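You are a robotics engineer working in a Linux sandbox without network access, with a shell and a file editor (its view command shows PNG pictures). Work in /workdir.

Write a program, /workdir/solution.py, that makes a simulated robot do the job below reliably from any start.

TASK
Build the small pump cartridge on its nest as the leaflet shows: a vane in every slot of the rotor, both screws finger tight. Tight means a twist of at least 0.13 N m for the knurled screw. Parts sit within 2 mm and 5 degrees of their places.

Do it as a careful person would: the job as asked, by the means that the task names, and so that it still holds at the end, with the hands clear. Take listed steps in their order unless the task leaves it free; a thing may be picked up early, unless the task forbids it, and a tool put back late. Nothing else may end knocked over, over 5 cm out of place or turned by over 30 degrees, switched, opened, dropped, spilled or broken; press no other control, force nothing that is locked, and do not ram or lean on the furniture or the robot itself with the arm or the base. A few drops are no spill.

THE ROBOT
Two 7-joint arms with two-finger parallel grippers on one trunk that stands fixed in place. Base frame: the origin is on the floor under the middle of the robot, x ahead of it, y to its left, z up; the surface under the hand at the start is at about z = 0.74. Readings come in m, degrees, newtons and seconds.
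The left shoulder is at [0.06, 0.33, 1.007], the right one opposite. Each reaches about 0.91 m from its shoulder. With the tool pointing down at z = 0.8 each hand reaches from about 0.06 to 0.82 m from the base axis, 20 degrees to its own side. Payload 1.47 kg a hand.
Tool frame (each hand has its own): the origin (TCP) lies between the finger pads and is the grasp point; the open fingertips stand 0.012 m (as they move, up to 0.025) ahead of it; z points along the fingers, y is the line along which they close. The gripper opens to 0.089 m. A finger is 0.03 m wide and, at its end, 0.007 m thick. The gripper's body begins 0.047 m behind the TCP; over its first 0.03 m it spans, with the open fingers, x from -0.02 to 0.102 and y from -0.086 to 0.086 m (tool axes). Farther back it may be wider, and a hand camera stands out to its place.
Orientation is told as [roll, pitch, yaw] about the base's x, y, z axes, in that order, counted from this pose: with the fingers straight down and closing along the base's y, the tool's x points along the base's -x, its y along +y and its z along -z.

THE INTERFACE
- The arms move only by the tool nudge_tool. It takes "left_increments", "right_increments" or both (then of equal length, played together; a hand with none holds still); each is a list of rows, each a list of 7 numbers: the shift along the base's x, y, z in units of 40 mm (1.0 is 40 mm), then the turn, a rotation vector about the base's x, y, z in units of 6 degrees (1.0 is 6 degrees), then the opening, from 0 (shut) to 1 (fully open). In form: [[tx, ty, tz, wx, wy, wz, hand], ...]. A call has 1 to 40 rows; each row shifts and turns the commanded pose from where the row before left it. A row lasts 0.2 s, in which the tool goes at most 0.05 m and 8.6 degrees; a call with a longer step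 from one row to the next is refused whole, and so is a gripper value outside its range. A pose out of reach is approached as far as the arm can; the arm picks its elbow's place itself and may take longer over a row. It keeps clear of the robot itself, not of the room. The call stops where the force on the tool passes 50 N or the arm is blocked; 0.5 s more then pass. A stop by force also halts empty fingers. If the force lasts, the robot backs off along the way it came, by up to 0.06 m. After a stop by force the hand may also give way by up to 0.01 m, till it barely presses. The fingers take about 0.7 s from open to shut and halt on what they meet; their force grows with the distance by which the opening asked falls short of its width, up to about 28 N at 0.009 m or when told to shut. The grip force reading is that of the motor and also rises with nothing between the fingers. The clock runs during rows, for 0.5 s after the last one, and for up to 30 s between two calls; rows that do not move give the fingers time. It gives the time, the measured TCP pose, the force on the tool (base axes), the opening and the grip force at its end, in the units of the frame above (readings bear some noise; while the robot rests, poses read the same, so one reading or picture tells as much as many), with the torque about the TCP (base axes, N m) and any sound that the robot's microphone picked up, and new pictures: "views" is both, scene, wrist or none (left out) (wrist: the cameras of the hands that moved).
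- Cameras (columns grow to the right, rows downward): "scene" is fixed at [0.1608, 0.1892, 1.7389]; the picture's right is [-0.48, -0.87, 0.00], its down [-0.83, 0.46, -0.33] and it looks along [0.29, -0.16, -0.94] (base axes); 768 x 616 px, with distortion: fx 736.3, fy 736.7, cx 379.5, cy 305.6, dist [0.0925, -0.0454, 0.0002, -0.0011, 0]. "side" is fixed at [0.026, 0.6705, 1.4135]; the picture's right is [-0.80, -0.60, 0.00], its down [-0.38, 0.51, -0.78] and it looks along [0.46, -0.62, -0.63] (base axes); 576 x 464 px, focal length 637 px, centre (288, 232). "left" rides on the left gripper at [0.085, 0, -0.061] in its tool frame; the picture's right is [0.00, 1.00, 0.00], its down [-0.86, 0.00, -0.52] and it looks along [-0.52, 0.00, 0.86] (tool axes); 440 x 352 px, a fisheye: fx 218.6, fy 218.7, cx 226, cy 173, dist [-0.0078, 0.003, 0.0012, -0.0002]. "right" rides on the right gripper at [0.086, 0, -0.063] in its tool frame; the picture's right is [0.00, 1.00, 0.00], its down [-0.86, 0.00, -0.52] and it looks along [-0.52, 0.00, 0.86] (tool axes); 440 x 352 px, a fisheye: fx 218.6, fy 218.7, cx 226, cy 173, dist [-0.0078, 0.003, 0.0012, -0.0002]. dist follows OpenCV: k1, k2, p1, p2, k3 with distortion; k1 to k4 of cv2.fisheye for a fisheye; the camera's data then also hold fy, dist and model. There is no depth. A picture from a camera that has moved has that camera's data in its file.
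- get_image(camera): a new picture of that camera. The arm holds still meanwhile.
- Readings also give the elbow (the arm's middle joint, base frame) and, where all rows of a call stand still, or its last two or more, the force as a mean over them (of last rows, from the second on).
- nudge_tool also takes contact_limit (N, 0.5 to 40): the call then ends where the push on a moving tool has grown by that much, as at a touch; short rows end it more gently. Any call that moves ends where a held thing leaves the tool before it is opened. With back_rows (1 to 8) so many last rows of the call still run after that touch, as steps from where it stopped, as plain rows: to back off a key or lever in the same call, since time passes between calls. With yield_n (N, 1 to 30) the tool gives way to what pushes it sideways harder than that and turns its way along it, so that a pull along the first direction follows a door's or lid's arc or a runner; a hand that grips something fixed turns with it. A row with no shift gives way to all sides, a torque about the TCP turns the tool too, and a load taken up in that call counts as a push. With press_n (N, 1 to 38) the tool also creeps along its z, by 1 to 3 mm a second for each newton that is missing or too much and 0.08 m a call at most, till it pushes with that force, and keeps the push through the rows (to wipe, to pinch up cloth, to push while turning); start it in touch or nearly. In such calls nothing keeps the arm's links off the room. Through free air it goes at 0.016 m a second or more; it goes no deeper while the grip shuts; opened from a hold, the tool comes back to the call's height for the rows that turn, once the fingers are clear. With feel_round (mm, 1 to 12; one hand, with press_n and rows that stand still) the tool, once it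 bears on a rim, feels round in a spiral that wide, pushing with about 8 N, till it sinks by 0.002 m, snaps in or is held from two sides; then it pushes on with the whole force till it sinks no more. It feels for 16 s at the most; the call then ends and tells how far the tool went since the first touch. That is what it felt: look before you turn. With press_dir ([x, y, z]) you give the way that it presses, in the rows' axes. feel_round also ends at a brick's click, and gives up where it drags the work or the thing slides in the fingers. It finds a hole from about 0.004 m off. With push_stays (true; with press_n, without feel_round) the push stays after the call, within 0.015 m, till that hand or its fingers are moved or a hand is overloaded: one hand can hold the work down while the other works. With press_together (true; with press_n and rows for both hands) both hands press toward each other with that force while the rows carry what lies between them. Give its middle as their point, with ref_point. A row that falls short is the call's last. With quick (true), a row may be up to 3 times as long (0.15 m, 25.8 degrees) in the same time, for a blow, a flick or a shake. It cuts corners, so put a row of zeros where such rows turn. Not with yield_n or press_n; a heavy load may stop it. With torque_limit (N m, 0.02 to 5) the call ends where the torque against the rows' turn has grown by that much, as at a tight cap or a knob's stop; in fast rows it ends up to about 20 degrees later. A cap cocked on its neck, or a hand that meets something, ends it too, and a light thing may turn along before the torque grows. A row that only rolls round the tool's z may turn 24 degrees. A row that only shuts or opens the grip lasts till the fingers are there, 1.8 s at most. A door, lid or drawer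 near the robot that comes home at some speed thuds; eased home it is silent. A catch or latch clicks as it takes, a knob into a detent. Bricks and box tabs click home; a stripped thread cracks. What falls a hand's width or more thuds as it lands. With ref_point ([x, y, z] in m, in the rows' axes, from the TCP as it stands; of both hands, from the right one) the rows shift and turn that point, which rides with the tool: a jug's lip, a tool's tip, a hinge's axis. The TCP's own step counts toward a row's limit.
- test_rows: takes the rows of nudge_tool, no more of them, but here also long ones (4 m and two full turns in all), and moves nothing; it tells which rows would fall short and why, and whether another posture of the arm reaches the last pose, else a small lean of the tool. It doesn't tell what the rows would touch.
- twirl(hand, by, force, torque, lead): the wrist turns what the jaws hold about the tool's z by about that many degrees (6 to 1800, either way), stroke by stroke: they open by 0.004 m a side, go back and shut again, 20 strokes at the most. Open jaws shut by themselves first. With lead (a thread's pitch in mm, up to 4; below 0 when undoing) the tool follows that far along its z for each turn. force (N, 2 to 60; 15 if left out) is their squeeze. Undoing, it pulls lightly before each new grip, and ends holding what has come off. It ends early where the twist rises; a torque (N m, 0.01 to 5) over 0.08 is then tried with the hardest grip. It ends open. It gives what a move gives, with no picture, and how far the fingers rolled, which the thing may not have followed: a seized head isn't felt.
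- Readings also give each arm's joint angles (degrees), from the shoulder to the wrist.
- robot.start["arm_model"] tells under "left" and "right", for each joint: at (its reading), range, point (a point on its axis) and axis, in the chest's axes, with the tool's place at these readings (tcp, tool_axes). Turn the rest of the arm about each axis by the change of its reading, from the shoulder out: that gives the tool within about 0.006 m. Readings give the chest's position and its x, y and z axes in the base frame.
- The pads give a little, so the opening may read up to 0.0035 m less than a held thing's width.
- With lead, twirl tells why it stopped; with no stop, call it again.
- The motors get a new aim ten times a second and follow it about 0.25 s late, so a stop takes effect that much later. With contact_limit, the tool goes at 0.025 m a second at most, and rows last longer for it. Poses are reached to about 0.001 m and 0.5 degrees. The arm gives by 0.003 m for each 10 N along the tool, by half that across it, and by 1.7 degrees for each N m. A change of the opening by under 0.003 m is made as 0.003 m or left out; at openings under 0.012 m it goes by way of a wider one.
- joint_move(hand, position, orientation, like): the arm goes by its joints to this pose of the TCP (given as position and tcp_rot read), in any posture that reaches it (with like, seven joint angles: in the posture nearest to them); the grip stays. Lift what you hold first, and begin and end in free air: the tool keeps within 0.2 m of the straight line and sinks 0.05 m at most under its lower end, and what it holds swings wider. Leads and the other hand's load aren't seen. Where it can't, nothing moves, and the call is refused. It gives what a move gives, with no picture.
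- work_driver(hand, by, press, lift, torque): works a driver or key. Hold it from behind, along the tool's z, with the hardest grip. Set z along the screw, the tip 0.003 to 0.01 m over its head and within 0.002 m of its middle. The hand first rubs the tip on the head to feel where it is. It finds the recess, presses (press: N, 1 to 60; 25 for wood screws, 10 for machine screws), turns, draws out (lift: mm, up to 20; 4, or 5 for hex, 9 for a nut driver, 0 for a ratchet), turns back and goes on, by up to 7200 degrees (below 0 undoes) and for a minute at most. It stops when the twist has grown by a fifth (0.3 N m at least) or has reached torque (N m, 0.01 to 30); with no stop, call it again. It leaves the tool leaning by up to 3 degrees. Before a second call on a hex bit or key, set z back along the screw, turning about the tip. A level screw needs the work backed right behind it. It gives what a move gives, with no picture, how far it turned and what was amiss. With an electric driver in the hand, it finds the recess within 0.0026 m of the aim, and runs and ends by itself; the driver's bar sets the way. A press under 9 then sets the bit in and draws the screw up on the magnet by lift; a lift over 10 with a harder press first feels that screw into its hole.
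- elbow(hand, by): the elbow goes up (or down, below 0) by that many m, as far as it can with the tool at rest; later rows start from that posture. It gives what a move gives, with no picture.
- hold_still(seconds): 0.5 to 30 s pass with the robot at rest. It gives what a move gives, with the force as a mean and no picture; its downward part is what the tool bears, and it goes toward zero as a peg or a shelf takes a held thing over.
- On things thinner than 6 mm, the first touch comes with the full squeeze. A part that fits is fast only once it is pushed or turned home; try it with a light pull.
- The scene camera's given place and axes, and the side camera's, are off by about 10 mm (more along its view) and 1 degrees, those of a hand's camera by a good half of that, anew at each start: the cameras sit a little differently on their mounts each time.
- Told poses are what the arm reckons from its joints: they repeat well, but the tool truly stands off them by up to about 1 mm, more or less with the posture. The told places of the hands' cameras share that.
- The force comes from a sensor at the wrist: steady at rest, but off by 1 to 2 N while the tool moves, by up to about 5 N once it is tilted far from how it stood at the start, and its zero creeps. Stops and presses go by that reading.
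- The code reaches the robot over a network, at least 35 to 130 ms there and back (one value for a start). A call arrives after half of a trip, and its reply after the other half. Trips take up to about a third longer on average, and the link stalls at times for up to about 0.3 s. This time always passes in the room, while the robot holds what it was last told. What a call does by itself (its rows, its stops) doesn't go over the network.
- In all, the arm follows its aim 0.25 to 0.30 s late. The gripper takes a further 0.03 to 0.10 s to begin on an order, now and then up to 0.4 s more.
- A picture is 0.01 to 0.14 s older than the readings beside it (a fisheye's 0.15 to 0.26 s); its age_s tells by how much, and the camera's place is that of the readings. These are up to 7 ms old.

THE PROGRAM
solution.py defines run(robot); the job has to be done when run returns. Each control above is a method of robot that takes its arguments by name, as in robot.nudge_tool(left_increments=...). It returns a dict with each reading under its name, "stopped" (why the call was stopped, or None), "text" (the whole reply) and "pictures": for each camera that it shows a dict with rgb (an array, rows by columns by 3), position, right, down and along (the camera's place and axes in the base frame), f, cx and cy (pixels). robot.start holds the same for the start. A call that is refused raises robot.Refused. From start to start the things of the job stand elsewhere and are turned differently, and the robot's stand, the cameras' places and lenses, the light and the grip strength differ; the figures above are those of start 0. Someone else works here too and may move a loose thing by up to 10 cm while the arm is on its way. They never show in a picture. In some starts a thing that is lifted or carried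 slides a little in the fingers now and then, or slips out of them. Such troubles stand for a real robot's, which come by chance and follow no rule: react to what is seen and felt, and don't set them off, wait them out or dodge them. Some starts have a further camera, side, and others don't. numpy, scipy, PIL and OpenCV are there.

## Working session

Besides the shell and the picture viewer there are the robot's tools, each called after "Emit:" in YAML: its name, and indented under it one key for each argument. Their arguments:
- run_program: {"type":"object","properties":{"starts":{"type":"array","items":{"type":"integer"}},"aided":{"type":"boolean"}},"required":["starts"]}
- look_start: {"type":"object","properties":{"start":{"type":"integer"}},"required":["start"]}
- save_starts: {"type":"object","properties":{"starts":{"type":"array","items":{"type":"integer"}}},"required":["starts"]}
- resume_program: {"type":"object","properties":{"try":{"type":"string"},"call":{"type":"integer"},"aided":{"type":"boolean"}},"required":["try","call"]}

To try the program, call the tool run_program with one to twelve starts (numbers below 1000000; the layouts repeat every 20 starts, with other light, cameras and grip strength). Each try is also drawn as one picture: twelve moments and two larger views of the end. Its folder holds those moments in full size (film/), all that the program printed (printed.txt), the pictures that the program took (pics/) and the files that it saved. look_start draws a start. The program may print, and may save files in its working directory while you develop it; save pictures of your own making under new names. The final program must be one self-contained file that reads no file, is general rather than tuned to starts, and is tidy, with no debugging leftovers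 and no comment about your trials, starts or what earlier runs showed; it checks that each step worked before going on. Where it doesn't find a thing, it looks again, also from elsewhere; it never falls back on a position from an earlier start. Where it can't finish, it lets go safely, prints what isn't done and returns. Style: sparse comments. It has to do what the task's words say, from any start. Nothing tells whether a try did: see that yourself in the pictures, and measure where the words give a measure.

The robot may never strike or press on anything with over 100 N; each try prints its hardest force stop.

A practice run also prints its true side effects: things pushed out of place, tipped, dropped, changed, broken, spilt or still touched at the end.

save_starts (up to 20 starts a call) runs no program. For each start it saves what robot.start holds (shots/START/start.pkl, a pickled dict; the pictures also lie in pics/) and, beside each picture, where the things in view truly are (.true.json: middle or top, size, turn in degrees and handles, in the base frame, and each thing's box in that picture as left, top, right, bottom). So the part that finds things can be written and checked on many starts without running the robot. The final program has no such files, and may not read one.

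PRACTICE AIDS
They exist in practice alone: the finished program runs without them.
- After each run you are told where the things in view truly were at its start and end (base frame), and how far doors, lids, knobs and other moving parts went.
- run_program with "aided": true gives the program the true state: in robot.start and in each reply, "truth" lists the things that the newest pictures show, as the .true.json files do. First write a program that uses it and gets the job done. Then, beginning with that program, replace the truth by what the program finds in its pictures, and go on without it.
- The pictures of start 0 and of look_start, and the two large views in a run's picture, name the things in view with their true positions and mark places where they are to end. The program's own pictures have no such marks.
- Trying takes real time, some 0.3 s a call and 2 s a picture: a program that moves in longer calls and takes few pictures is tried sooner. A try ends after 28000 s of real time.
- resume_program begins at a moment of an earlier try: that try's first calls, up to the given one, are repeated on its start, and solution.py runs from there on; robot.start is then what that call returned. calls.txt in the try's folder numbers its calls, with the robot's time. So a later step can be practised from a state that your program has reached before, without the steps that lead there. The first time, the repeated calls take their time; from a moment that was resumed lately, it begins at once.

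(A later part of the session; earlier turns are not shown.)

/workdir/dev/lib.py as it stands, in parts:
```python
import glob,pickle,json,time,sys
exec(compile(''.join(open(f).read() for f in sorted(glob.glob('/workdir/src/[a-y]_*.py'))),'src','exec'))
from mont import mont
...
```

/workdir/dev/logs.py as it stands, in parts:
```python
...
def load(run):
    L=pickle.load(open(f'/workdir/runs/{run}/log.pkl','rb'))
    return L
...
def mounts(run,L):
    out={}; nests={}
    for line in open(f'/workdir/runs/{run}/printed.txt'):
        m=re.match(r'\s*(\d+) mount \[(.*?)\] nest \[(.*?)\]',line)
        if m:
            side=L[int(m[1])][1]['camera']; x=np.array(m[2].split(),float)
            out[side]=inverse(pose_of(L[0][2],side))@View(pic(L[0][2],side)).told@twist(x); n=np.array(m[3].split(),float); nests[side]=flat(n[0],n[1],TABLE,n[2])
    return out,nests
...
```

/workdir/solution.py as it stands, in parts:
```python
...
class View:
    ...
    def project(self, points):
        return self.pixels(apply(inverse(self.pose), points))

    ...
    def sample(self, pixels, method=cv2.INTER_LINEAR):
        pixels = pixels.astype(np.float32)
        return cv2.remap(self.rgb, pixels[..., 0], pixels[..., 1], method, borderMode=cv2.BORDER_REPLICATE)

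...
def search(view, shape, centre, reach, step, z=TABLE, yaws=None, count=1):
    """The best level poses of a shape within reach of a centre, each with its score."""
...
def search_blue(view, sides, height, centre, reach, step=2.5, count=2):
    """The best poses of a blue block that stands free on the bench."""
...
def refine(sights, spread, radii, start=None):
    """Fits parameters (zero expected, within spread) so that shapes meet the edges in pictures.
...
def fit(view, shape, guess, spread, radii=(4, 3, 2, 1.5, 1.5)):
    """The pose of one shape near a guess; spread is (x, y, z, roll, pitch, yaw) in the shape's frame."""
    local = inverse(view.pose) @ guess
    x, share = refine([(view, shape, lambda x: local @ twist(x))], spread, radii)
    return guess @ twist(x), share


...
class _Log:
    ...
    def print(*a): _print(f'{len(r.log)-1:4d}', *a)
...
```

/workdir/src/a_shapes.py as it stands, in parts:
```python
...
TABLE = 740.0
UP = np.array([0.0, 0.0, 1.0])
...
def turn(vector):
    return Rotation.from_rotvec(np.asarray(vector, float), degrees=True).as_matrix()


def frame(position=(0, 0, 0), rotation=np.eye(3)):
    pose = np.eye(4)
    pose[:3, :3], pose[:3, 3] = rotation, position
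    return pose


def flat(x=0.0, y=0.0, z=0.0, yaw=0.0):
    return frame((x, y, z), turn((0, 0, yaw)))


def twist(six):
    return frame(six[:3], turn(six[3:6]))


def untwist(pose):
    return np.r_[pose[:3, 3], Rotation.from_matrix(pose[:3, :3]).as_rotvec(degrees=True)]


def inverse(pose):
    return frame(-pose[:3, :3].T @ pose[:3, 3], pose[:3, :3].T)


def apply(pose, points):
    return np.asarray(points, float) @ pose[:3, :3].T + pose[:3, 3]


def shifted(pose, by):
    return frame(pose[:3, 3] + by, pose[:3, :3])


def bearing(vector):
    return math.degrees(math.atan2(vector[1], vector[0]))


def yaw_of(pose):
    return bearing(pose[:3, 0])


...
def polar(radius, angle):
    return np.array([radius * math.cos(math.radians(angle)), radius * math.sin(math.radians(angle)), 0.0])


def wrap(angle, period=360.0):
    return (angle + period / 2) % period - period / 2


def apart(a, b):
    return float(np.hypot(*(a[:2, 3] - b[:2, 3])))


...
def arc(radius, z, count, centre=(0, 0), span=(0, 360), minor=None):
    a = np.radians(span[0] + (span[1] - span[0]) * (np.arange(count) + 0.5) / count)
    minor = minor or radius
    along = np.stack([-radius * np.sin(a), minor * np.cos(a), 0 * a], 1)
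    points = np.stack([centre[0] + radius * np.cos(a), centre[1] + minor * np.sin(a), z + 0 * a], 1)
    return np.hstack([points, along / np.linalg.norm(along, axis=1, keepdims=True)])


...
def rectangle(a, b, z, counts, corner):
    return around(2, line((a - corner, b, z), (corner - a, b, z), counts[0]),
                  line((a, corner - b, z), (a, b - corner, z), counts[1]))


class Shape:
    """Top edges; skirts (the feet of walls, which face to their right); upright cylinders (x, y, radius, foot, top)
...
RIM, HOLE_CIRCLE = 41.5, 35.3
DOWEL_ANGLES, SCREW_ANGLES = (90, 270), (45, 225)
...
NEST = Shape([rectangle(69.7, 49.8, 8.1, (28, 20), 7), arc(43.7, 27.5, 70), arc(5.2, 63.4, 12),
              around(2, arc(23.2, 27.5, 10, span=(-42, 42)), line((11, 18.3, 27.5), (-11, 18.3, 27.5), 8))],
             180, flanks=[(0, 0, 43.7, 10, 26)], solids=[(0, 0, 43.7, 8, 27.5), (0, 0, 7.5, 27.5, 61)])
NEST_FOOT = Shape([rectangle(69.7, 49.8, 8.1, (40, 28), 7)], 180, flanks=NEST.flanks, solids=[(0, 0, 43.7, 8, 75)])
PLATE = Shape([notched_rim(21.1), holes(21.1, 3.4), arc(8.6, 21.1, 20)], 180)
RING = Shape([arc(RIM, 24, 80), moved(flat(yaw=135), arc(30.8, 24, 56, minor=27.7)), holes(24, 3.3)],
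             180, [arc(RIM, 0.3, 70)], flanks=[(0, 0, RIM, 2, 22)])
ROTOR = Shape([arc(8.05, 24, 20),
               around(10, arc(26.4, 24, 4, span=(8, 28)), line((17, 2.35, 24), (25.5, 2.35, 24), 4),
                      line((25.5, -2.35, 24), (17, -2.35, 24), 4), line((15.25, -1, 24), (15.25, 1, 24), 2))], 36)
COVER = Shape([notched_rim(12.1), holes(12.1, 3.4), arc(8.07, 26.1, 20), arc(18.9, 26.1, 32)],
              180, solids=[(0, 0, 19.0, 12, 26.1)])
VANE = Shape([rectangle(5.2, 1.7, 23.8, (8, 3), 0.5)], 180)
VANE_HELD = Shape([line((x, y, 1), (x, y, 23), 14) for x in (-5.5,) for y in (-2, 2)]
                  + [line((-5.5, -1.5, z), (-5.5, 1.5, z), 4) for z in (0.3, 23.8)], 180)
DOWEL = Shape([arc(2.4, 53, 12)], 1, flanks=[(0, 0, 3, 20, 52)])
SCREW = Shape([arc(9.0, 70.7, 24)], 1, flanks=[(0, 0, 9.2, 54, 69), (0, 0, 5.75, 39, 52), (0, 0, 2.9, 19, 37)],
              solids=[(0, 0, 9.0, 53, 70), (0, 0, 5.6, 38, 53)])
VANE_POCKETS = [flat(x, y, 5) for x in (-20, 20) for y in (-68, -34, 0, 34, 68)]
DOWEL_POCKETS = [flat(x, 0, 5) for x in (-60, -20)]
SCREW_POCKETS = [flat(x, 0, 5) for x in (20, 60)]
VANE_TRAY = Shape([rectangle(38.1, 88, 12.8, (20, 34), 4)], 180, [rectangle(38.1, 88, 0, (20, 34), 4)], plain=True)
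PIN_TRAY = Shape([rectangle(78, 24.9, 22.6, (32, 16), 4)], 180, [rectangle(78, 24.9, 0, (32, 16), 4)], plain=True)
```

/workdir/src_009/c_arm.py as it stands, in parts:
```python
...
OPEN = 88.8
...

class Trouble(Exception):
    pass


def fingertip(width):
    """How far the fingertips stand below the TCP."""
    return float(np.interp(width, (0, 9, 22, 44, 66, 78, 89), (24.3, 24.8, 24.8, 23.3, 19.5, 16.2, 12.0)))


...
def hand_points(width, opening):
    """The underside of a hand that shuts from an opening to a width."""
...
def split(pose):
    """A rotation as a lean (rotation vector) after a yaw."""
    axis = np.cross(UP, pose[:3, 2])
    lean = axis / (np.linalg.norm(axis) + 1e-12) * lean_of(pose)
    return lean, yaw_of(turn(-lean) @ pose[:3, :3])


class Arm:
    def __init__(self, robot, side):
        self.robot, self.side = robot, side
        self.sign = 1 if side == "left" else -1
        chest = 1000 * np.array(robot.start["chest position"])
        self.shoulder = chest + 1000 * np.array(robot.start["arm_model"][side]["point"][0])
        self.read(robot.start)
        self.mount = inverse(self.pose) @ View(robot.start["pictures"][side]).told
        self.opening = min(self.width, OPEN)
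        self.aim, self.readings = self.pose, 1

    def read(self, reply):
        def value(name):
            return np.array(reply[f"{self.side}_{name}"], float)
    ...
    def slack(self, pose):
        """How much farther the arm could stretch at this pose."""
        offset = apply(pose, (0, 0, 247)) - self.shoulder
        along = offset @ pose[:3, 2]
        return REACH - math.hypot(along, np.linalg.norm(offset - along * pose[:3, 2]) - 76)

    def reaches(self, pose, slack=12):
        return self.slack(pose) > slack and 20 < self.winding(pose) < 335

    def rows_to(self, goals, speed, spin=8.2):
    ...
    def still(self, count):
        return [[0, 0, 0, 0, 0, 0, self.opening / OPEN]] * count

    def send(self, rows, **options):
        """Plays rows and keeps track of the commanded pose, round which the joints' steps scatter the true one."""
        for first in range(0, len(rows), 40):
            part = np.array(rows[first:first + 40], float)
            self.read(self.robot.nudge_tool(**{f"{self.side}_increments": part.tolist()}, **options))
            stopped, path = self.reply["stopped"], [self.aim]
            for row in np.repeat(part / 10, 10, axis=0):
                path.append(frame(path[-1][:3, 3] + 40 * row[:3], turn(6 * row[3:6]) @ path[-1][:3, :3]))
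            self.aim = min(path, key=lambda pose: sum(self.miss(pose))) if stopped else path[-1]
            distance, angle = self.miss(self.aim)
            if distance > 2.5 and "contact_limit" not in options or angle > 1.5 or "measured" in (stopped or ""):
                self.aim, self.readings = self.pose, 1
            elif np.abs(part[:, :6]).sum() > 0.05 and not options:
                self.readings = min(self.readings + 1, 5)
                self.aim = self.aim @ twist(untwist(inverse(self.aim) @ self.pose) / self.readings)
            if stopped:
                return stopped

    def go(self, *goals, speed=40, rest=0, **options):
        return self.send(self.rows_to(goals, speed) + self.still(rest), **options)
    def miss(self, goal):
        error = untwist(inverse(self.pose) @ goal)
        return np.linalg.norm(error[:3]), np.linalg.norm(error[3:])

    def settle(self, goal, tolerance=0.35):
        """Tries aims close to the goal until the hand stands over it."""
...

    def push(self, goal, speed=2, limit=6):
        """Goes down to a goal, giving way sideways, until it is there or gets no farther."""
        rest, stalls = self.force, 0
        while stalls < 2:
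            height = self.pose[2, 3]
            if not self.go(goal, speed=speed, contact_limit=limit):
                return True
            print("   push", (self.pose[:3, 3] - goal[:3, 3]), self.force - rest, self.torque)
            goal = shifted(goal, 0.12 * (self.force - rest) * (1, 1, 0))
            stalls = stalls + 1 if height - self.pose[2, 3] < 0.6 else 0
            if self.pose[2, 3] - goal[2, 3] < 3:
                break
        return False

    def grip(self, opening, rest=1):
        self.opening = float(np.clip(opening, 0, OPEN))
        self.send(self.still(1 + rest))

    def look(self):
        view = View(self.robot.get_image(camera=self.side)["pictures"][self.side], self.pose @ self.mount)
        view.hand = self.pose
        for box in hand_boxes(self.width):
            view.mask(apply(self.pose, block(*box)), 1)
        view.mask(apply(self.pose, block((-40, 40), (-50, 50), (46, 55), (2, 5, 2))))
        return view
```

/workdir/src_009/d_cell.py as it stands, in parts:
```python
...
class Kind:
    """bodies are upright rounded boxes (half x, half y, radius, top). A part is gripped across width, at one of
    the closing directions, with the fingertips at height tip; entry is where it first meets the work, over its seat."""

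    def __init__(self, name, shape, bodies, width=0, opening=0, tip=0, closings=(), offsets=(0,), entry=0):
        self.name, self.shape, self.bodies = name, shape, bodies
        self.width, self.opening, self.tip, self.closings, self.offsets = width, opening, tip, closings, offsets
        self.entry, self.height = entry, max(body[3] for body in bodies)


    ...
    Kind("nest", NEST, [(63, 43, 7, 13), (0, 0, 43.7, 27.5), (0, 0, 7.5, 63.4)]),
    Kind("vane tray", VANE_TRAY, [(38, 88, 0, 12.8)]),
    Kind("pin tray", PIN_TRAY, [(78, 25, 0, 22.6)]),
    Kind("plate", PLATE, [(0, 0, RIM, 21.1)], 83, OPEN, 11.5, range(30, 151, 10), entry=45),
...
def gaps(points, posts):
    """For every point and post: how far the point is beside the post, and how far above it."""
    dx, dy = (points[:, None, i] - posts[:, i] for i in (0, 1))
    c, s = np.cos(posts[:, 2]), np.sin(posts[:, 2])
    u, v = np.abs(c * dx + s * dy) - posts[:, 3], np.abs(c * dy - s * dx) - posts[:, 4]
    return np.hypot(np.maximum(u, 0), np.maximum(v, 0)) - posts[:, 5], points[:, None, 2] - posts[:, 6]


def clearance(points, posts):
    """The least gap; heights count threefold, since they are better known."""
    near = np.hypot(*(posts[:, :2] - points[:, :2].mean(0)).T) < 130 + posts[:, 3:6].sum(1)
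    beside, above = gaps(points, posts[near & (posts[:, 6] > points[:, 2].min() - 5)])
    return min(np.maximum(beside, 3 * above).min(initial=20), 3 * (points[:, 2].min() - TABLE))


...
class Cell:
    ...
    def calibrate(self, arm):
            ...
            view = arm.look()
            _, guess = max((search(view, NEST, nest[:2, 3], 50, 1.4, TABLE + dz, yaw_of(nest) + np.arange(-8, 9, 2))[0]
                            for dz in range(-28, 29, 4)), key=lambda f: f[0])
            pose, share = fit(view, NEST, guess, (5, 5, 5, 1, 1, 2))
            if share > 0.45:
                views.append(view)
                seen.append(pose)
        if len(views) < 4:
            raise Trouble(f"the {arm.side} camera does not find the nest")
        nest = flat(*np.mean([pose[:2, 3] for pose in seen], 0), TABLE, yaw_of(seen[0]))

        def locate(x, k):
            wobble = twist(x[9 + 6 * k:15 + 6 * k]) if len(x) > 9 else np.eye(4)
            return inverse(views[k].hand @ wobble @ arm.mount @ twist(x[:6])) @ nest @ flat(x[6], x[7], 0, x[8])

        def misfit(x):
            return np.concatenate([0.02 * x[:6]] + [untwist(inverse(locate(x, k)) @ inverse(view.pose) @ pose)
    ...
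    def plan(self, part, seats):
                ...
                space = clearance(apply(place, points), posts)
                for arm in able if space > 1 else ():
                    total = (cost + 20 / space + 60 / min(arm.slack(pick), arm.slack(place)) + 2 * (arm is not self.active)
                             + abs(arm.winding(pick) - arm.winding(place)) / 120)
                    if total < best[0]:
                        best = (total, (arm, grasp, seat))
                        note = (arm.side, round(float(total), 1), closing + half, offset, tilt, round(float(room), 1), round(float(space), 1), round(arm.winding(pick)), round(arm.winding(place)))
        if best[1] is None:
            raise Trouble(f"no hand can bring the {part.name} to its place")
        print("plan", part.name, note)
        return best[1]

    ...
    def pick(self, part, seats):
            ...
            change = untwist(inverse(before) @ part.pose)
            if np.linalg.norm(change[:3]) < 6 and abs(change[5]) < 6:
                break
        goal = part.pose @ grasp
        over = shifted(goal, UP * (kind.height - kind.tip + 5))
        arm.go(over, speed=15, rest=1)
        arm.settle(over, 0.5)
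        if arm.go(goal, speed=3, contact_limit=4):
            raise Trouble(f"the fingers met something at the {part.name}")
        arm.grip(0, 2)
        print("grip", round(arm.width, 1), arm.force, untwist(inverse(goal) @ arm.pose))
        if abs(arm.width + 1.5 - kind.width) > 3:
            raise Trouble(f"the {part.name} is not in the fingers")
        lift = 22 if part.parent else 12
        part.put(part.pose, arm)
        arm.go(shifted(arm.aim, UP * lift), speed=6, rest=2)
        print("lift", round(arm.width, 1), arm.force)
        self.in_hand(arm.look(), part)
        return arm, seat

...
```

```bash
cd /workdir; python3 - <<'E'
p='src/a_shapes.py'; s=open(p).read()
i=s.index('VANE_TRAY = ')
s=s[:i]+'''VANE_TRAY = Shape([rectangle(37.85, 87.8, 12.8, (20, 34), 4)], 180, [rectangle(37.85, 87.8, 1, (20, 34), 4)], plain=True)
PIN_TRAY = Shape([rectangle(77.85, 24.9, 22.4, (32, 16), 4)], 180, [rectangle(77.85, 24.9, 1, (32, 16), 4)], plain=True)
'''
a=s.index('NEST_FOOT = '); b=s.index('PLATE = ')
s=s[:a]+s[b:]
a=s.index('VANE_HELD = '); b=s.index('DOWEL = ')
s=s[:a]+s[b:]
open(p,'w').write(s)

p='src/c_arm.py'; s=open(p).read()
s=s.replace('''class Trouble(Exception):
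    pass
''','''class Trouble(Exception):
    pass


class Slipped(Trouble):
    pass
''')
s=s.replace('''        self.aim, self.readings = self.pose, 1

    def read''','''        self.aim, self.readings = self.pose, 1
        self.load, self.grasped, self.nest = None, 0.0, None

    def read''')
s=s.replace('''            if stopped:
                return stopped

    def go''','''            if self.load and ("left the tool" in (stopped or "") or self.width < 0.6 * self.grasped):
                raise Slipped(f"the {self.load.name} slipped out of the fingers")
            if stopped:
                return stopped

    def go''')
s=s.replace('''angle > 1.5 or "measured" in (stopped or ""):''','''angle > 1.5 or "press_n" in options \\
                    or "measured" in (stopped or ""):''')
a=s.index('    def push('); b=s.index('    def grip(')
s=s[:a]+'''    def rise(self, by, speed=8, rest=1):
        self.go(shifted(self.aim, UP * by), speed=speed, rest=rest)

    def push(self, goal, speed=2, limit=6):
        """Goes down to a goal, giving way sideways, until it is there or gets no farther."""
        rest, stalls = self.force, 0
        while stalls < 2:
            height = self.pose[2, 3]
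            if not self.go(goal, speed=speed, contact_limit=limit):
                return True
            log("   push", (self.pose[:3, 3] - goal[:3, 3]), self.force - rest, self.torque)
            goal = shifted(goal, 0.12 * (self.force - rest) * (1, 1, 0))
            stalls = stalls + 1 if height - self.pose[2, 3] < 0.6 else 0
            if self.pose[2, 3] - goal[2, 3] < 2.5:
                break
        return False

    def lower(self, height, speed=2, limit=6):
        return self.push(shifted(self.aim, UP * (height - self.aim[2, 3])), speed, limit)

    def feel(self, width):
        self.send(self.still(3), press_n=8, feel_round=width, press_dir=[0, 0, -1])

'''+s[b:]
open(p,'w').write(s)
E
cat > src/d_things.py <<'E'


# ---------------------------------------------------------------- the things on the bench

class Kind:
    """bodies are upright rounded boxes (half x, half y, radius, top). A part is gripped across width, at one of
    the closing directions and offsets along the pads, with the fingertips at height tip."""

    def __init__(self, name, shape, bodies, width=0, opening=0, tip=0, closings=(), offsets=(0,)):
        self.name, self.shape, self.bodies = name, shape, bodies
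        self.width, self.opening, self.tip, self.closings, self.offsets = width, opening, tip, closings, offsets
        self.height = max(body[3] for body in bodies)


ANY = range(0, 180, 10)
KINDS = {kind.name: kind for kind in (
    Kind("nest", NEST, [(63, 43, 7, 13), (0, 0, 43.7, 27.5), (0, 0, 7.5, 63.4)]),
    Kind("vane tray", VANE_TRAY, [(38, 88, 0, 12.8)]),
    Kind("pin tray", PIN_TRAY, [(78, 25, 0, 22.6)]),
    Kind("plate", PLATE, [(0, 0, RIM, 21.1)], 83, OPEN, 11.5, range(30, 151, 10)),
    Kind("dowel", DOWEL, [(0, 0, 3, 53)], 6, 18, 26, ANY),
    Kind("ring", RING, [(0, 0, RIM, 24)], 83, OPEN, 3, ANY),
    Kind("rotor", ROTOR, [(0, 0, 26.5, 24)], 53, 65, 11, range(0, 180, 36)),
    Kind("vane", VANE, [(5.5, 2, 0, 24)], 4, 14, 10.5, (90,), (-9.5, 0, 9.5)),
    Kind("cover", COVER, [(0, 0, RIM, 12.1), (0, 0, 18.9, 26.1)], 37.8, 50, 14.1, ANY),
    Kind("screw", SCREW, [(0, 0, 9.3, 70.7)], 18.5, 30, 54, ANY))}
PLATE_TOP, RING_TOP = 40.0, 64.0
VANE_CIRCLE, SLOT_ROOT, RING_BORE = 21.3, 15.25, (30.8, 27.7)


class Thing:
    def __init__(self, name, local=np.eye(4), parent=None):
        self.kind, self.name, self.local, self.parent = KINDS[name], name, local, parent

    @property
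    def pose(self):
        return self.local if self.parent is None else self.parent.pose @ self.local

    def put(self, pose, parent=None):
        self.local, self.parent = pose if parent is None else inverse(parent.pose) @ pose, parent

    def posts(self):
        pose = self.pose
        return [(*pose[:2, 3], math.radians(yaw_of(pose)), x, y, radius, pose[2, 3] + top)
                for x, y, radius, top in self.kind.bodies]

    def underside(self):
        radius = sum(self.kind.bodies[0][:3])
        return np.vstack([arc(share * radius, 0, 16)[:, :3] for share in (0.3, 0.65, 1)])


class Seat:
    """A place for a part, in the frame of its host. The part meets the host at entry over that place,
    and the fingertips have to stay above floor."""

    def __init__(self, host, local, entry, floor=TABLE):
        self.host, self.local, self.entry, self.floor = host, local, entry, floor

    @property
    def pose(self):
        return self.local if self.host is None else self.host.pose @ self.local


def gaps(points, posts):
    """For every point and post: how far the point is beside the post, and how far above it."""
    dx, dy = (points[:, None, i] - posts[:, i] for i in (0, 1))
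    c, s = np.cos(posts[:, 2]), np.sin(posts[:, 2])
    u, v = np.abs(c * dx + s * dy) - posts[:, 3], np.abs(c * dy - s * dx) - posts[:, 4]
    return np.hypot(np.maximum(u, 0), np.maximum(v, 0)) - posts[:, 5], points[:, None, 2] - posts[:, 6]


def clearance(points, posts):
    """The least gap; heights count threefold, since they are better known."""
    near = np.hypot(*(posts[:, :2] - points[:, :2].mean(0)).T) < 130 + posts[:, 3:6].sum(1)
    beside, above = gaps(points, posts[near & (posts[:, 6] > points[:, 2].min() - 5)])
    return min(np.maximum(beside, 3 * above).min(initial=20), 3 * (points[:, 2].min() - TABLE))


def grasp_pose(kind, yaw, offset, tilt):
    lift = 8 * math.sin(math.radians(abs(tilt)))
    return (flat(0, 0, kind.tip + lift, yaw) @ frame((offset, 0, 0), turn((0, tilt, 0)))
            @ flat(z=fingertip(kind.width)))


def lowest_finger(hand, width):
    return apply(hand, [(x, 0, -fingertip(width)) for x in (-15, 15)])[:, 2].min()


def centred(part, local):
    """A part's pose in the hand after the fingers have brought it to their middle."""
    lean, yaw = split(local)
    if part.name == "vane":
        yaw -= wrap(yaw, 180)
    return frame(local[:3, 3] * (1, 0, 1), turn(lean * (0, 1, 0)) @ turn((0, 0, yaw)))
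E
cat > src/e_cell.py <<'E'


# ---------------------------------------------------------------- the cell

TRAYS = {"vane tray": ((38, 88), 13), "pin tray": ((78, 25), 23)}
BENCH_CENTRE, BENCH_REACH = (570, 70), (280, 500)
LEVEL = (0.05, 0.02, 0.02)


def near_yaw(pose, like, period):
    return flat(*pose[:3, 3], yaw_of(like) + wrap(yaw_of(pose) - yaw_of(like), period))


class Cell:
    def __init__(self, robot):
        self.robot = robot
        self.arms = [Arm(robot, "left"), Arm(robot, "right")]
        self.large = [Thing(name) for name in ("nest", "plate", "ring", "rotor", "cover", "vane tray", "pin tray")]
        self.nest, self.plate, self.ring, self.rotor, self.cover, self.vane_tray, self.pin_tray = self.large
        self.vanes = [Thing("vane", pocket, self.vane_tray) for pocket in VANE_POCKETS]
        self.dowels = [Thing("dowel", pocket, self.pin_tray) for pocket in DOWEL_POCKETS]
        self.screws = [Thing("screw", pocket, self.pin_tray) for pocket in SCREW_POCKETS]
        self.things = self.large + self.vanes + self.dowels + self.screws
        self.active, self.inspected, self.fitted, self.origin = None, [], [], None

    # ------------------------------------------------------------ getting about

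    def posts(self, *without):
        return np.array([post for thing in self.things if thing not in without and thing.parent not in self.arms
                         for post in thing.posts()])

    def park(self, arm):
        spot = flat(arm.shoulder[0] + 190, arm.shoulder[1] + arm.sign * 290, 1000, 180)
        arm.go(shifted(arm.aim, UP * max(0, 930 - arm.pose[2, 3])), spot)
        if arm is self.active:
            self.active = None

    def use(self, arm):
        if self.active not in (None, arm):
            self.park(self.active)
        self.active = arm
        if arm.nest is not None:
            self.nest.put(arm.nest)

    def travel(self, arm, goal, opening=None):
        """Up, across clear of everything, and down."""
        points = hand_points(*sorted((arm.width, opening or arm.width)))[::3]
        if arm.load:
            points = np.vstack([points, apply(arm.load.local, arm.load.underside())])
        posts, pose, height = self.posts(), arm.aim, min(arm.aim[2, 3], goal[2, 3])
        for row in np.array(arm.rows_to([goal], 12)):
            pose = frame(pose[:3, 3] + 40 * row[:3], turn(6 * row[3:6]) @ pose[:3, :3])
            at = apply(pose, points)
            beside, above = gaps(at, posts)
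            lowest = min(above[beside < 22].min(initial=1e3), at[:, 2].min() - TABLE - 26)
            height = max(height, pose[2, 3] + (18 if arm.load else 10) - lowest)
        first, last = (shifted(p, UP * max(0, height - p[2, 3])) for p in (arm.aim, goal))
        rows = arm.rows_to([first, last, goal], 25 if arm.load else 40)
        if opening:
            for row in rows[len(arm.rows_to([first], 40)):]:
                row[6] = opening / OPEN
            arm.opening = opening
        stopped = arm.send(rows + arm.still(3))
        if not stopped and max(arm.miss(goal)) > 2:
            stopped = arm.go(goal, speed=20, rest=3)
        if stopped or max(arm.miss(goal)) > 2.5:
            raise Trouble(f"the {arm.side} hand did not get where it was sent")

    # ------------------------------------------------------------ looking

    def survey(self):
        view = View(self.robot.get_image(camera="scene")["pictures"]["scene"])
        options = [search_blue(view, *TRAYS[thing.name], BENCH_CENTRE, BENCH_REACH) if thing.name in TRAYS
                   else search(view, thing.kind.shape, BENCH_CENTRE, BENCH_REACH, 1.6, count=4) for thing in self.large]
        best = max((choice for choice in itertools.product(*options)
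                    if all(apart(a[1], b[1]) > 45 for a, b in itertools.combinations(choice, 2))),
                   key=lambda choice: sum(score for score, _ in choice))
        for thing, (_, pose) in zip(self.large, best):
            thing.put(pose)
        self.orient_pin_tray(view)
        log([(t.name, round(s, 2), t.pose[:2, 3].round().tolist(), round(yaw_of(t.pose))) for t, (s, p) in zip(self.large, best)])

    def orient_pin_tray(self, view):
        """The end with the black screw heads is the darker one."""
        def brightness(pose):
            heads = np.vstack([apply(pose @ pocket, arc(4, 70, 8)[:, :3]) for pocket in SCREW_POCKETS])
            return view.sample(view.project(heads)[None]).max(2).mean()
        log("pin tray ends", brightness(self.pin_tray.pose), brightness(self.pin_tray.pose @ flat(yaw=180)))
        self.pin_tray.put(min((self.pin_tray.pose @ flat(yaw=yaw) for yaw in (0, 180)), key=brightness))

    def calibrate(self, arm):
        """Finds how the hand's camera sits on its mount, and the nest, from looks all round it."""
        self.use(arm)
        nest = self.nest.pose
        views, seen = [], []
        for winding, height, back, aside in ((180, 160, 30, 0), (270, 120, 0, 50), (330, 140, 0, -40), (225, 110, 0, -50),
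                                             (130, 110, 10, 50), (80, 120, 60, 0), (35, 130, 0, 0)):
            heading = arm.heading(nest)
            spot = flat(*nest[:2, 3], TABLE + height, heading) @ flat(-back, aside)
            while arm.slack(spot) < 25:
                spot = shifted(spot, -polar(5, heading))
            arm.go(flat(*spot[:3, 3], arm.heading(spot) + arm.sign * winding), rest=3)
            view = arm.look()
            _, guess = max((search(view, NEST, nest[:2, 3], 50, 1.4, TABLE + dz, yaw_of(nest) + np.arange(-8, 9, 2))[0]
                            for dz in range(-28, 29, 4)), key=lambda f: f[0])
            pose, share = fit(view, NEST, guess, (5, 5, 5, 1, 1, 2))
            if share > 0.45:
                views.append(view)
                seen.append(pose)
        if len(views) < 4:
            raise Trouble(f"the {arm.side} camera does not find the nest")
        nest = flat(*np.mean([pose[:2, 3] for pose in seen], 0), TABLE, yaw_of(seen[0]))

        def locate(x, k):
            wobble = twist(x[9 + 6 * k:15 + 6 * k]) if len(x) > 9 else np.eye(4)
            return inverse(views[k].hand @ wobble @ arm.mount @ twist(x[:6])) @ nest @ flat(x[6], x[7], 0, x[8])

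        def misfit(x):
            return np.concatenate([0.02 * x[:6]] + [untwist(inverse(locate(x, k)) @ inverse(view.pose) @ pose)
                                                    for k, (view, pose) in enumerate(zip(views, seen))])

        start = np.r_[least_squares(misfit, np.zeros(9), loss="soft_l1").x, np.zeros(6 * len(views))]
        x, share = refine([(view, NEST, lambda x, k=k: locate(x, k)) for k, view in enumerate(views)],
                          [30] * 3 + [3] * 3 + [30, 30, 10] + ([0.5] * 3 + [0.12] * 3) * len(views), (3, 2, 1.5, 1.5), start)
        arm.mount = arm.mount @ twist(x[:6])
        arm.nest = nest @ flat(x[6], x[7], 0, x[8])
        correction = arm.nest[:3, 3] - self.nest.pose[:3, 3]
        for thing in self.large:
            thing.put(shifted(thing.pose, correction))
        self.nest.put(arm.nest)
        log("mount", x[:6], "nest", untwist(self.nest.pose)[[0, 1, 5]], round(share, 2), x[9:].reshape(-1, 6).std(0))

    def measure(self, view, thing, leeway=1.0, turning=2.0):
        """Corrects the pose of a thing that is about where it is thought to be."""
        radii = (2, 1.5, 1.5) if leeway < 1 else (3, 2, 1.5, 1.5) if leeway < 2 else (4, 3, 2, 1.5, 1.5)
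        pose, share = fit(view, thing.kind.shape, thing.pose, (leeway, leeway, *LEVEL, turning), radii)
        log("measure", thing.name, round(share, 2), untwist(inverse(thing.pose) @ pose)[[0, 1, 5]], untwist(inverse(self.nest.pose) @ pose)[[0, 1, 5]] if thing in self.fitted else "")
        if share > 0.45:
            thing.put(near_yaw(shifted(pose, UP * (thing.pose[2, 3] - pose[2, 3])), pose, 360), thing.parent)
        return share > 0.45

    def locate(self, view, thing, reach, centre=None):
        """Finds a large thing that stands on the bench."""
        centre, shape = thing.pose[:2, 3] if centre is None else centre, thing.kind.shape
        guesses = (search_blue(view, *TRAYS[thing.name], centre, reach, count=1) if thing.name in TRAYS
                   else search(view, shape, centre, reach, 1.0 if reach < 60 else 1.3, count=3))
        fits = [fit(view, shape, guess, (3, 3, *LEVEL, 3)) for _, guess in guesses
                if all(apart(guess, other.pose) > 30 for other in self.large if other is not thing)]
        pose, share = max(fits, key=lambda f: f[1], default=(thing.pose, 0))
        pose = near_yaw(shifted(pose, UP * (TABLE - pose[2, 3])), thing.pose, shape.period)
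        log("locate", thing.name, [round(g[0], 2) for g in guesses], [round(f[1], 2) for f in fits], untwist(inverse(thing.pose) @ pose)[[0, 1, 5]])
        if share > 0.5:
            thing.put(pose)
        return share > 0.5

    def overlook(self, pose, winding=180, height=140):
        """A look from above with a hand's camera."""
        arm = max(self.arms, key=lambda arm: min(arm.slack(pose), 40) + (arm is self.active))
        self.use(arm)
        heading = arm.heading(pose)
        spot = flat(*pose[:2, 3], TABLE + height, heading + arm.sign * winding) @ flat(45)
        while arm.slack(spot) < 20:
            spot = shifted(spot, -polar(5, heading))
        self.travel(arm, spot, OPEN)
        return arm.look()

    def inspect(self, thing):
        """Looks for a large thing round its last place, from several sides if need be, then all over the bench."""
        for winding in (180, 90, 270):
            if self.locate(self.overlook(thing.pose, winding), thing, 130):
                self.inspected.append(thing)
                return
        raise Trouble(f"the {thing.name} is not to be seen")

    def spot(self, view, part):
        if part in self.large:
            return self.locate(view, part, 40)
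        if not self.measure(view, part.parent, 3, 3):
            return False
        self.measure(view, part, 0.7)
        return True

    def in_hand(self, view, part):
        if part not in self.large:
            return
        local = inverse(view.pose) @ view.hand @ flat(*part.local[:3, 3] + UP * part.kind.height / 2)
        rest = flat(z=-part.kind.height / 2) @ frame(rotation=part.local[:3, :3])
        sights = [(view, part.kind.shape, lambda x: local @ twist(x) @ rest)]
        x, share = max((refine(sights, (2, 1, 4, 0.3, 2, 3), (4, 3, 2, 1.5, 1.5), (0, 0, -drop, 0, 0, 0))
                        for drop in (0, 3, 6, 9, 12)), key=lambda f: f[1])
        if share > 0.4:
            part.local = inverse(view.hand) @ view.pose @ local @ twist(x) @ rest
        log("held", part.name, round(share, 2), x, "y", part.local[1, 3].round(2))

    # ------------------------------------------------------------ handling

    def seats(self, part):
        """The free places for a part."""
        yaw = yaw_of(self.plate.local)
        if part is self.plate:
            return [Seat(self.nest, flat(0, 0, PLATE_TOP - 21.1, half), 45) for half in (0, 180)]
        if part is self.ring:
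            return [Seat(self.nest, flat(0, 0, PLATE_TOP, yaw + half), 44) for half in (0, 180)]
        if part is self.cover:
            return [Seat(self.nest, flat(0, 0, RING_TOP, yaw + half), 20) for half in (0, 180)]
        if part is self.rotor:
            return [Seat(self.nest, flat(0, 0, PLATE_TOP, slot), 24, TABLE + RING_TOP) for slot in range(0, 360, 36)]
        if part.name == "vane":
            seats = [Seat(self.rotor, flat(*polar(VANE_CIRCLE, slot), slot + half), 24, TABLE + RING_TOP)
                     for slot in range(0, 360, 36) for half in (0, 180)]
        else:
            host, angles, z, entry = ((self.plate, DOWEL_ANGLES, 12.1, 9) if part.name == "dowel"
                                      else (self.cover, SCREW_ANGLES, -24, 36))
            seats = [Seat(host, flat(*polar(HOLE_CIRCLE, angle)[:2], z, spin), entry)
                     for angle in angles for spin in range(0, 360, 30)]
        return [seat for seat in seats
                if all(apart(seat.pose, other.pose) > 6 for other in self.fitted if other.name == part.name)]

    def plan(self, part, seats):
        """The best arm, grasp and seat for a part."""
        kind, posts = part.kind, self.posts(part)
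        points = hand_points(kind.width, kind.opening)
        wall = max(thing.pose[0, 3] for thing in self.large) + 50
        best = (math.inf, None)
        for tilt, closing, half, offset in itertools.product((0, 6, -6, 12, -12, 18, -18, 25, -25), kind.closings,
                                                             (90, -90), kind.offsets):
            if abs(tilt) > best[0]:
                break
            grasp = grasp_pose(kind, closing + half, offset, tilt)
            pick = part.pose @ grasp
            arms = [arm for arm in self.arms if arm.reaches(pick) and arm.reaches(shifted(pick, UP * 80), 4)]
            if not arms:
                continue
            at_pick = apply(pick, points)
            room = clearance(at_pick, posts)
            if room < 1:
                continue
            cost = abs(tilt) + 40 / room + 0.2 * abs(offset)
            cost += 0.3 * max(0, (at_pick[:, 0] - 0.45 * (at_pick[:, 2] - TABLE)).max() - wall)
            for seat in seats:
                place = seat.pose @ grasp
                place = shifted(place, UP * max(0, seat.floor + 2 - lowest_finger(place, kind.width)))
                able = [arm for arm in arms if arm.reaches(place) and arm.reaches(shifted(place, UP * 60), 4)]
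                if not able or cost > best[0]:
                    continue
                space = clearance(apply(place, points), posts)
                for arm in able if space > 1 else ():
                    total = (cost + 20 / space + 60 / min(arm.slack(pick), arm.slack(place)) + 2 * (arm is not self.active)
                             + abs(arm.winding(pick) - arm.winding(place)) / 120)
                    if seat.host is self.rotor:
                        total += self.slot_span(seat.pose)[1] - RING_BORE[1]
                    if total < best[0]:
                        best = (total, (arm, grasp, seat))
                        log_note = (arm.side, round(float(total), 1), closing + half, offset, tilt, round(float(room), 1), round(float(space), 1), round(arm.winding(pick)), round(arm.winding(place)))
        if best[1] is None:
            raise Trouble(f"no hand can bring the {part.name} to its place")
        log("plan", part.name, log_note)
        return best[1]

    def slot_span(self, pose):
        """From the rotor's middle through a vane's place: the direction, and how far it is to the ring."""
        way = polar(1, bearing(pose[:3, 3] - self.rotor.pose[:3, 3]))
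        bore = inverse(self.ring.pose @ flat(yaw=135))
        start, step = apply(bore, self.rotor.pose[:3, 3])[:2] / RING_BORE, (bore[:3, :3] @ way)[:2] / RING_BORE
        return way, max(np.roots([step @ step, 2 * start @ step, start @ start - 1]).real)

    def pick(self, part):
        kind = part.kind
        if part.parent and part.parent not in self.inspected:
            self.inspect(part.parent)
        for _ in range(4):
            arm, grasp, seat = self.plan(part, self.seats(part))
            self.use(arm)
            before = part.pose
            self.travel(arm, shifted(part.pose @ grasp, UP * (kind.height - kind.tip + 25)), kind.opening)
            if not self.spot(arm.look(), part):
                self.inspect(part.parent or part)
                continue
            change = untwist(inverse(before) @ part.pose)
            if np.linalg.norm(change[:3]) < 6 and abs(change[5]) < 6:
                break
        else:
            raise Trouble(f"the {part.name} is not where it was seen")
        goal = part.pose @ grasp
        over = shifted(goal, UP * (kind.height - kind.tip + 5))
        arm.go(over, speed=15, rest=1)
        if kind.opening - kind.width < 8:
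            arm.settle(over, 0.5)
        if not arm.push(goal, 3, 4) and arm.pose[2, 3] > goal[2, 3] + 2.5:
            raise Trouble(f"the fingers met something at the {part.name}")
        arm.grip(0, 2)
        log("grip", round(arm.width, 1), arm.force, untwist(inverse(goal) @ arm.pose))
        if not max(kind.width - 3.5, 2) < arm.width < kind.width + 2:
            arm.grip(kind.opening)
            raise Trouble(f"the {part.name} is not in the fingers")
        self.origin = Seat(part.parent, part.local, part.parent.kind.height - 5 if part.parent else 0)
        part.local, part.parent = centred(part, inverse(arm.pose) @ part.pose), arm
        arm.load, arm.grasped = part, arm.width
        arm.rise(self.origin.entry + 12, 6, 2)
        if part in self.large:
            self.in_hand(arm.look(), part)
        return arm, seat

    def mouth(self, view, part, seat):
        """Where a part has to be aimed, going by a fresh look at what takes it."""
        if seat.host not in (None, self.nest):
            self.measure(view, seat.host)
        pose = seat.pose
        if seat.floor > TABLE:
            self.measure(view, self.ring)
            if part is self.rotor:
                return flat(*self.ring.pose[:2, 3], pose[2, 3], yaw_of(pose))
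            way, span = self.slot_span(pose)
            return shifted(pose, way * (min((SLOT_ROOT + span) / 2, VANE_CIRCLE + 0.8) - VANE_CIRCLE))
        return pose

    def gauge(self, arm, part, seat):
        """Touches the flat beside a hole, to learn how far the part hangs out of the fingers."""
        beside = shifted(seat.pose, UP * seat.entry + 0.3 * (seat.host.pose - seat.pose)[:3, 3] * (1, 1, 0))
        arm.go(shifted(beside, UP * 14) @ inverse(part.local), speed=10)
        arm.push(shifted(beside, -UP * 4) @ inverse(part.local), 1.5, 4)
        log("gauge", part.pose[2, 3] - beside[2, 3])
        part.put(shifted(part.pose, UP * (beside[2, 3] - 0.3 - part.pose[2, 3])), arm)
        arm.rise(6)

    def insert(self, arm, part, seat):
        """Brings a held part into its seat, as deep as the fingers can go."""
        def hand(pose, height):
            return shifted(pose, UP * height) @ inverse(part.local)

        self.travel(arm, hand(seat.pose, seat.entry + 14))
        for attempt in range(4):
            view = arm.look()
            self.in_hand(view, part)
            mouth = self.mouth(view, part, seat)
            if seat.host is self.plate:
                self.gauge(arm, part, seat)
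            depth = max(seat.floor + 1 - lowest_finger(hand(mouth, 0), arm.width), 0)
            end = hand(mouth, depth or 3)[2, 3]
            leeway = 12 if part.name == "screw" or seat.host in (None, self.pin_tray) else 2.5
            over = hand(mouth, seat.entry + 2)
            if arm.push(over, 3, 4):
                arm.settle(over)
            log("over", untwist(inverse(mouth) @ part.pose)[[0, 1, 2, 5]], arm.force)
            if arm.push(hand(mouth, max(seat.entry - 5, depth or 3)), 1, 9):
                arm.lower(end, 2, 8)
            log("down", attempt, untwist(inverse(mouth) @ part.pose)[[0, 1, 2, 5]], arm.force)
            if attempt and arm.pose[2, 3] > end + leeway:
                arm.feel(2 + attempt)
                log("felt", untwist(inverse(mouth) @ part.pose)[[0, 1, 2, 5]], arm.force)
            if arm.pose[2, 3] < end + leeway:
                break
            arm.rise(hand(mouth, seat.entry + 14)[2, 3] - arm.pose[2, 3], 6, 0)
            arm.go(hand(seat.pose, seat.entry + 14), speed=6, rest=3)
        else:
            raise Trouble(f"the {part.name} does not go in")
        if seat.host is self.rotor:
            self.root_vane(arm, part)
        elif seat.host is self.nest:
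            arm.settle(hand(seat.pose, part.pose[2, 3] - seat.pose[2, 3]))
        if not depth:
            arm.lower(hand(mouth, -2)[2, 3], 1.5, 5)
        log("seated", untwist(inverse(seat.pose) @ part.pose)[[0, 1, 2, 5]], arm.force)

    def root_vane(self, arm, vane):
        """Turns the rotor true by the vane, and slides the vane to the root of its slot."""
        middle = flat(*self.rotor.pose[:2, 3])
        way = self.slot_span(vane.pose)[0]
        error = wrap(bearing(way) - yaw_of(self.nest.pose), 36)
        if abs(error) > 1.5:
            steps = [middle @ flat(yaw=-error * share) @ inverse(middle) for share in (0.25, 0.5, 0.75, 1)]
            arm.go(*[step @ arm.aim for step in steps], speed=1.5, contact_limit=8)
            self.rotor.put(middle @ flat(yaw=-wrap(yaw_of(self.rotor.local), 36)) @ inverse(middle) @ self.rotor.pose, self.nest)
            log("turned", error, arm.force)
            way = self.slot_span(vane.pose)[0]
        if self.slot_span(vane.pose)[1] > VANE_CIRCLE + 7:
            log("root from", apart(vane.pose, self.rotor.pose), "camera outside" if arm.pose[:3, 0] @ way < 0 else "camera inside")
            arm.go(shifted(arm.aim, -5 * way), speed=0.7, contact_limit=3)
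            log("root at", apart(vane.pose, self.rotor.pose), arm.force @ way)

    def release(self, arm, part, seat):
        kind = part.kind
        arm.load = None
        arm.grip(kind.opening, 2)
        part.local, part.parent = seat.local, seat.host
        if seat.floor > TABLE:
            arm.grip(0)
            if arm.width > 2:
                log("stuck", arm.width)
                arm.grip(kind.opening)
                arm.rise(kind.height - kind.tip + 4)
                arm.grip(0)
                arm.lower(arm.pose[2, 3] - lowest_finger(arm.pose, 0) + seat.floor - 2, 1.5, 10)
                if lowest_finger(arm.pose, 0) > seat.floor + 2:
                    raise Trouble(f"the {part.name} sticks out")
            arm.opening = kind.opening
        arm.rise(kind.height - kind.tip + 25, 10, 3)

    def verify(self, arm, part):
        if part.name in ("vane", "screw"):
            return
        view, seat = arm.look(), part.pose
        if part is self.rotor:
            part.put(search(view, ROTOR, seat[:2, 3], 1, 0.7, seat[2, 3], yaw_of(seat) + np.arange(-18, 18, 2))[0][1], self.nest)
        if not self.measure(view, part) and part in self.large or apart(part.pose, seat) > 2.5:
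            raise Trouble(f"the {part.name} does not sit right")
        if part.name == "dowel":
            self.measure(view, self.plate)

    def fit_part(self, part):
        arm, seat = self.pick(part)
        self.insert(arm, part, seat)
        self.release(arm, part, seat)
        self.fitted.append(part)
        self.verify(arm, part)
        log("truth", told_truth(self.robot, part.pose))

    def put_back(self, arm):
        part = arm.load
        self.insert(arm, part, self.origin)
        self.release(arm, part, self.origin)

    def build(self, part):
        for _ in range(5):
            try:
                return self.fit_part(part)
            except Slipped as trouble:
                log("TROUBLE", trouble)
                self.find_dropped(self.active, part)
            except Trouble as trouble:
                log("TROUBLE", trouble)
                if part in self.fitted:
                    raise
                if self.active.load:
                    self.put_back(self.active)
        raise Trouble(f"the {part.name} could not be fitted")

    def find_dropped(self, arm, part):
        arm.load = None
        arm.send(arm.still(10))
        part.put(flat(*part.pose[:2, 3], TABLE, yaw_of(part.pose)))
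        log("dropped at", arm.pose[:3, 3], [t for t in arm.reply.get("truth", []) if t["name"].endswith(part.name)])
        if part not in self.large:
            self.overlook(part.pose)
            raise Trouble(f"a {part.name} fell")
        self.inspect(part)
E
rm src/d_cell.py
cat > dev/harness.py <<'E'


# ==== dev harness
import pickle as _pk, traceback as _tb, time as _tm, base64 as _b64, zlib as _zl
class _Log:
    def __init__(s, r):
        s._r = r; s.start = r.start; s.Refused = r.Refused; s.log = [('start', {}, s._pack(r.start))]; s.last = r.start; s.states = {}
    def _pack(s, rep):
        out = dict(rep)
        out['pictures'] = {c: {**p, 'rgb': cv2.imencode('.png', np.asarray(p['rgb']))[1].tobytes()} for c, p in (rep.get('pictures') or {}).items()}
        return out
    def __getattr__(s, name):
        f = getattr(s._r, name)
        def call(**kw):
            rep = f(**kw)
            s.last = rep
            s.log.append((name, kw, s._pack(rep)))
            if rep.get('stopped') and 'as was asked' not in rep['stopped'] and 'sank' not in rep['stopped']: log('   STOP', rep['stopped'])
            return rep
        return call
def told_truth(r, pose):
    ts = [t for t in (r.last.get('truth') or []) if np.hypot(*(1000 * np.array(t['centre'][:2]) - pose[:2, 3])) < 8]
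    return [(t['name'].split()[-1], t['centre'], t['yaw'], t['tilt']) for t in ts]
class _P(_pk.Pickler):
    def persistent_id(s, o):
        if isinstance(o, _Log): return 'robot'
        if isinstance(o, Kind): return 'kind:' + o.name
        if isinstance(o, type) and o.__name__ in ('Cell', 'Arm', 'Thing', 'Seat'): return 'class:' + o.__name__
        if isinstance(o, dict) and 'text' in o: return 'reply'
    def reducer_override(s, o):
        if type(o).__name__ in ('Cell', 'Arm', 'Thing', 'Seat'): return object.__new__, (type(o),), o.__dict__
        return NotImplemented
def snapshot(cell):
    import io; f = io.BytesIO(); _P(f).dump(cell); return f.getvalue()
def restore(robot, blob):
    import io
    class U(_pk.Unpickler):
        def persistent_load(s, i):
            return robot if i == 'robot' else robot.start if i == 'reply' else KINDS[i[5:]] if i.startswith('kind:') else globals()[i[6:]]
    return U(io.BytesIO(blob)).load()
def resumed(robot):
    return restore(robot, _zl.decompress(_b64.b64decode(STATE)))
_lines = []; _robot = None
def log(*a):
    import io; f = io.StringIO(); print(f'{(len(_robot.log) - 1 + globals().get("CALL0", 0)) if _robot else 0:4d}', *a, file=f); _lines.append(f.getvalue())
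def _checkpoint(name):
    f = getattr(Cell, name)
    def g(self, *a, **k):
        _robot.states[len(_robot.log) - 1 + globals().get("CALL0", 0)] = snapshot(self); log('#', name, *[getattr(x, 'name', '') for x in a], 't', _robot.last.get('time'))
        return f(self, *a, **k)
    setattr(Cell, name, g)
for _n in ('fit_part', 'find_dropped', 'tighten'):
    if hasattr(Cell, _n): _checkpoint(_n)
_run = run
def run(robot):
    global _robot
    r = _robot = _Log(robot); t0 = _tm.time(); np.set_printoptions(suppress=True, linewidth=200, precision=2)
    try: _run(r)
    except Exception: log(_tb.format_exc()); print(_tb.format_exc()[-600:])
    finally:
        _pk.dump(r.log, open('log.pkl', 'wb')); _pk.dump(r.states, open('states.pkl', 'wb')); open('log.txt', 'w').write(''.join(_lines))
        print(''.join(l[:110].rstrip() + '\n' for l in _lines if 'TROUBLE' in l or 'STOP' in l and 'twist' not in l)[-700:], 'real', round(_tm.time() - t0), 'cpu', round(_tm.process_time()))
E
cat > dev/build.sh <<'E'
#!/bin/bash
# usage: build.sh testfile [run call]   (dev build with logging; with run and call, embeds that state for resume_program)
cd /workdir; cat src/[a-y]_*.py $1 dev/harness.py > solution.py
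if [ -n "$2" ]; then python3 - "$2" "$3" >> solution.py <<'P'
import sys,pickle,zlib,base64
s=pickle.load(open(f'/workdir/runs/{sys.argv[1]}/states.pkl','rb')); c=int(sys.argv[2])
print('CALL0 =',c); print('STATE =',base64.b64encode(zlib.compress(s[c])))
P
fi
python3 -c "import ast;ast.parse(open('/workdir/solution.py').read())"
E
cat > dev/x4.py <<'E'

def run(robot):
    c = Cell(robot)
    for a in c.arms: c.park(a)
    c.survey()
    for a in c.arms[::-1]: c.calibrate(a)
    for p in [c.plate, *c.dowels, c.ring, c.rotor, *c.vanes, c.cover, *c.screws]:
        c.build(p)
    _robot.states[len(_robot.log) - 1] = snapshot(c); log('# end')
E
sed -i "s#^exec(compile#log=lambda *a: None\nexec(compile#" dev/lib.py; sed -i "s#open(f'/workdir/runs/{run}/printed.txt')#open(next(f for f in (f'/workdir/runs/{run}/log.txt',f'/workdir/runs/{run}/printed.txt') if glob.glob(f)))#" dev/logs.py
bash dev/build.sh dev/x4.py; cat dev/t5.py; ls shots/0 shots/0/pics
```

```text
from logs import *
class R: pass
for i in [0,5,14,15]:
    r=R(); r.start=pickle.load(open(f'/workdir/shots/{i}/start.pkl','rb')); c=Cell(r); t=truth(i)
    L=load('004_start0')
    for p in c.large[1:5]: p.put(flat(*t[p.name][0][:2],740,t[p.name][0][3]))
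    c.vane_tray.put(flat(*np.mean(t['vane'],0)[:2],740,t['vane'][0][3]))
    c.pin_tray.put(flat(*np.mean(t['dowel'],0)[:2],740,t['dowel'][0][3])@flat(40))
    c.nest.put(flat(*{0:(500,50),5:(650,50),14:(650,-50),15:(650,100)}[i],740,90))
    t0=time.time()
    for p in [c.plate, *c.dowels, c.ring, c.rotor, *c.vanes, c.cover, *c.screws]:
        try:
            a,g,s=c.plan(p,c.seats(p)); c.active=a; p.local,p.parent=s,c.nest
        except Trouble as e: print(e)
    print(i,time.time()-t0)
shots/0:
pics
start.pkl

shots/0/pics:
000_left.json
000_left.png
000_left.true.json
000_right.json
000_right.png
000_right.true.json
000_scene.json
000_scene.png
000_scene.true.json
000_side.json
000_side.png
000_side.true.json
```

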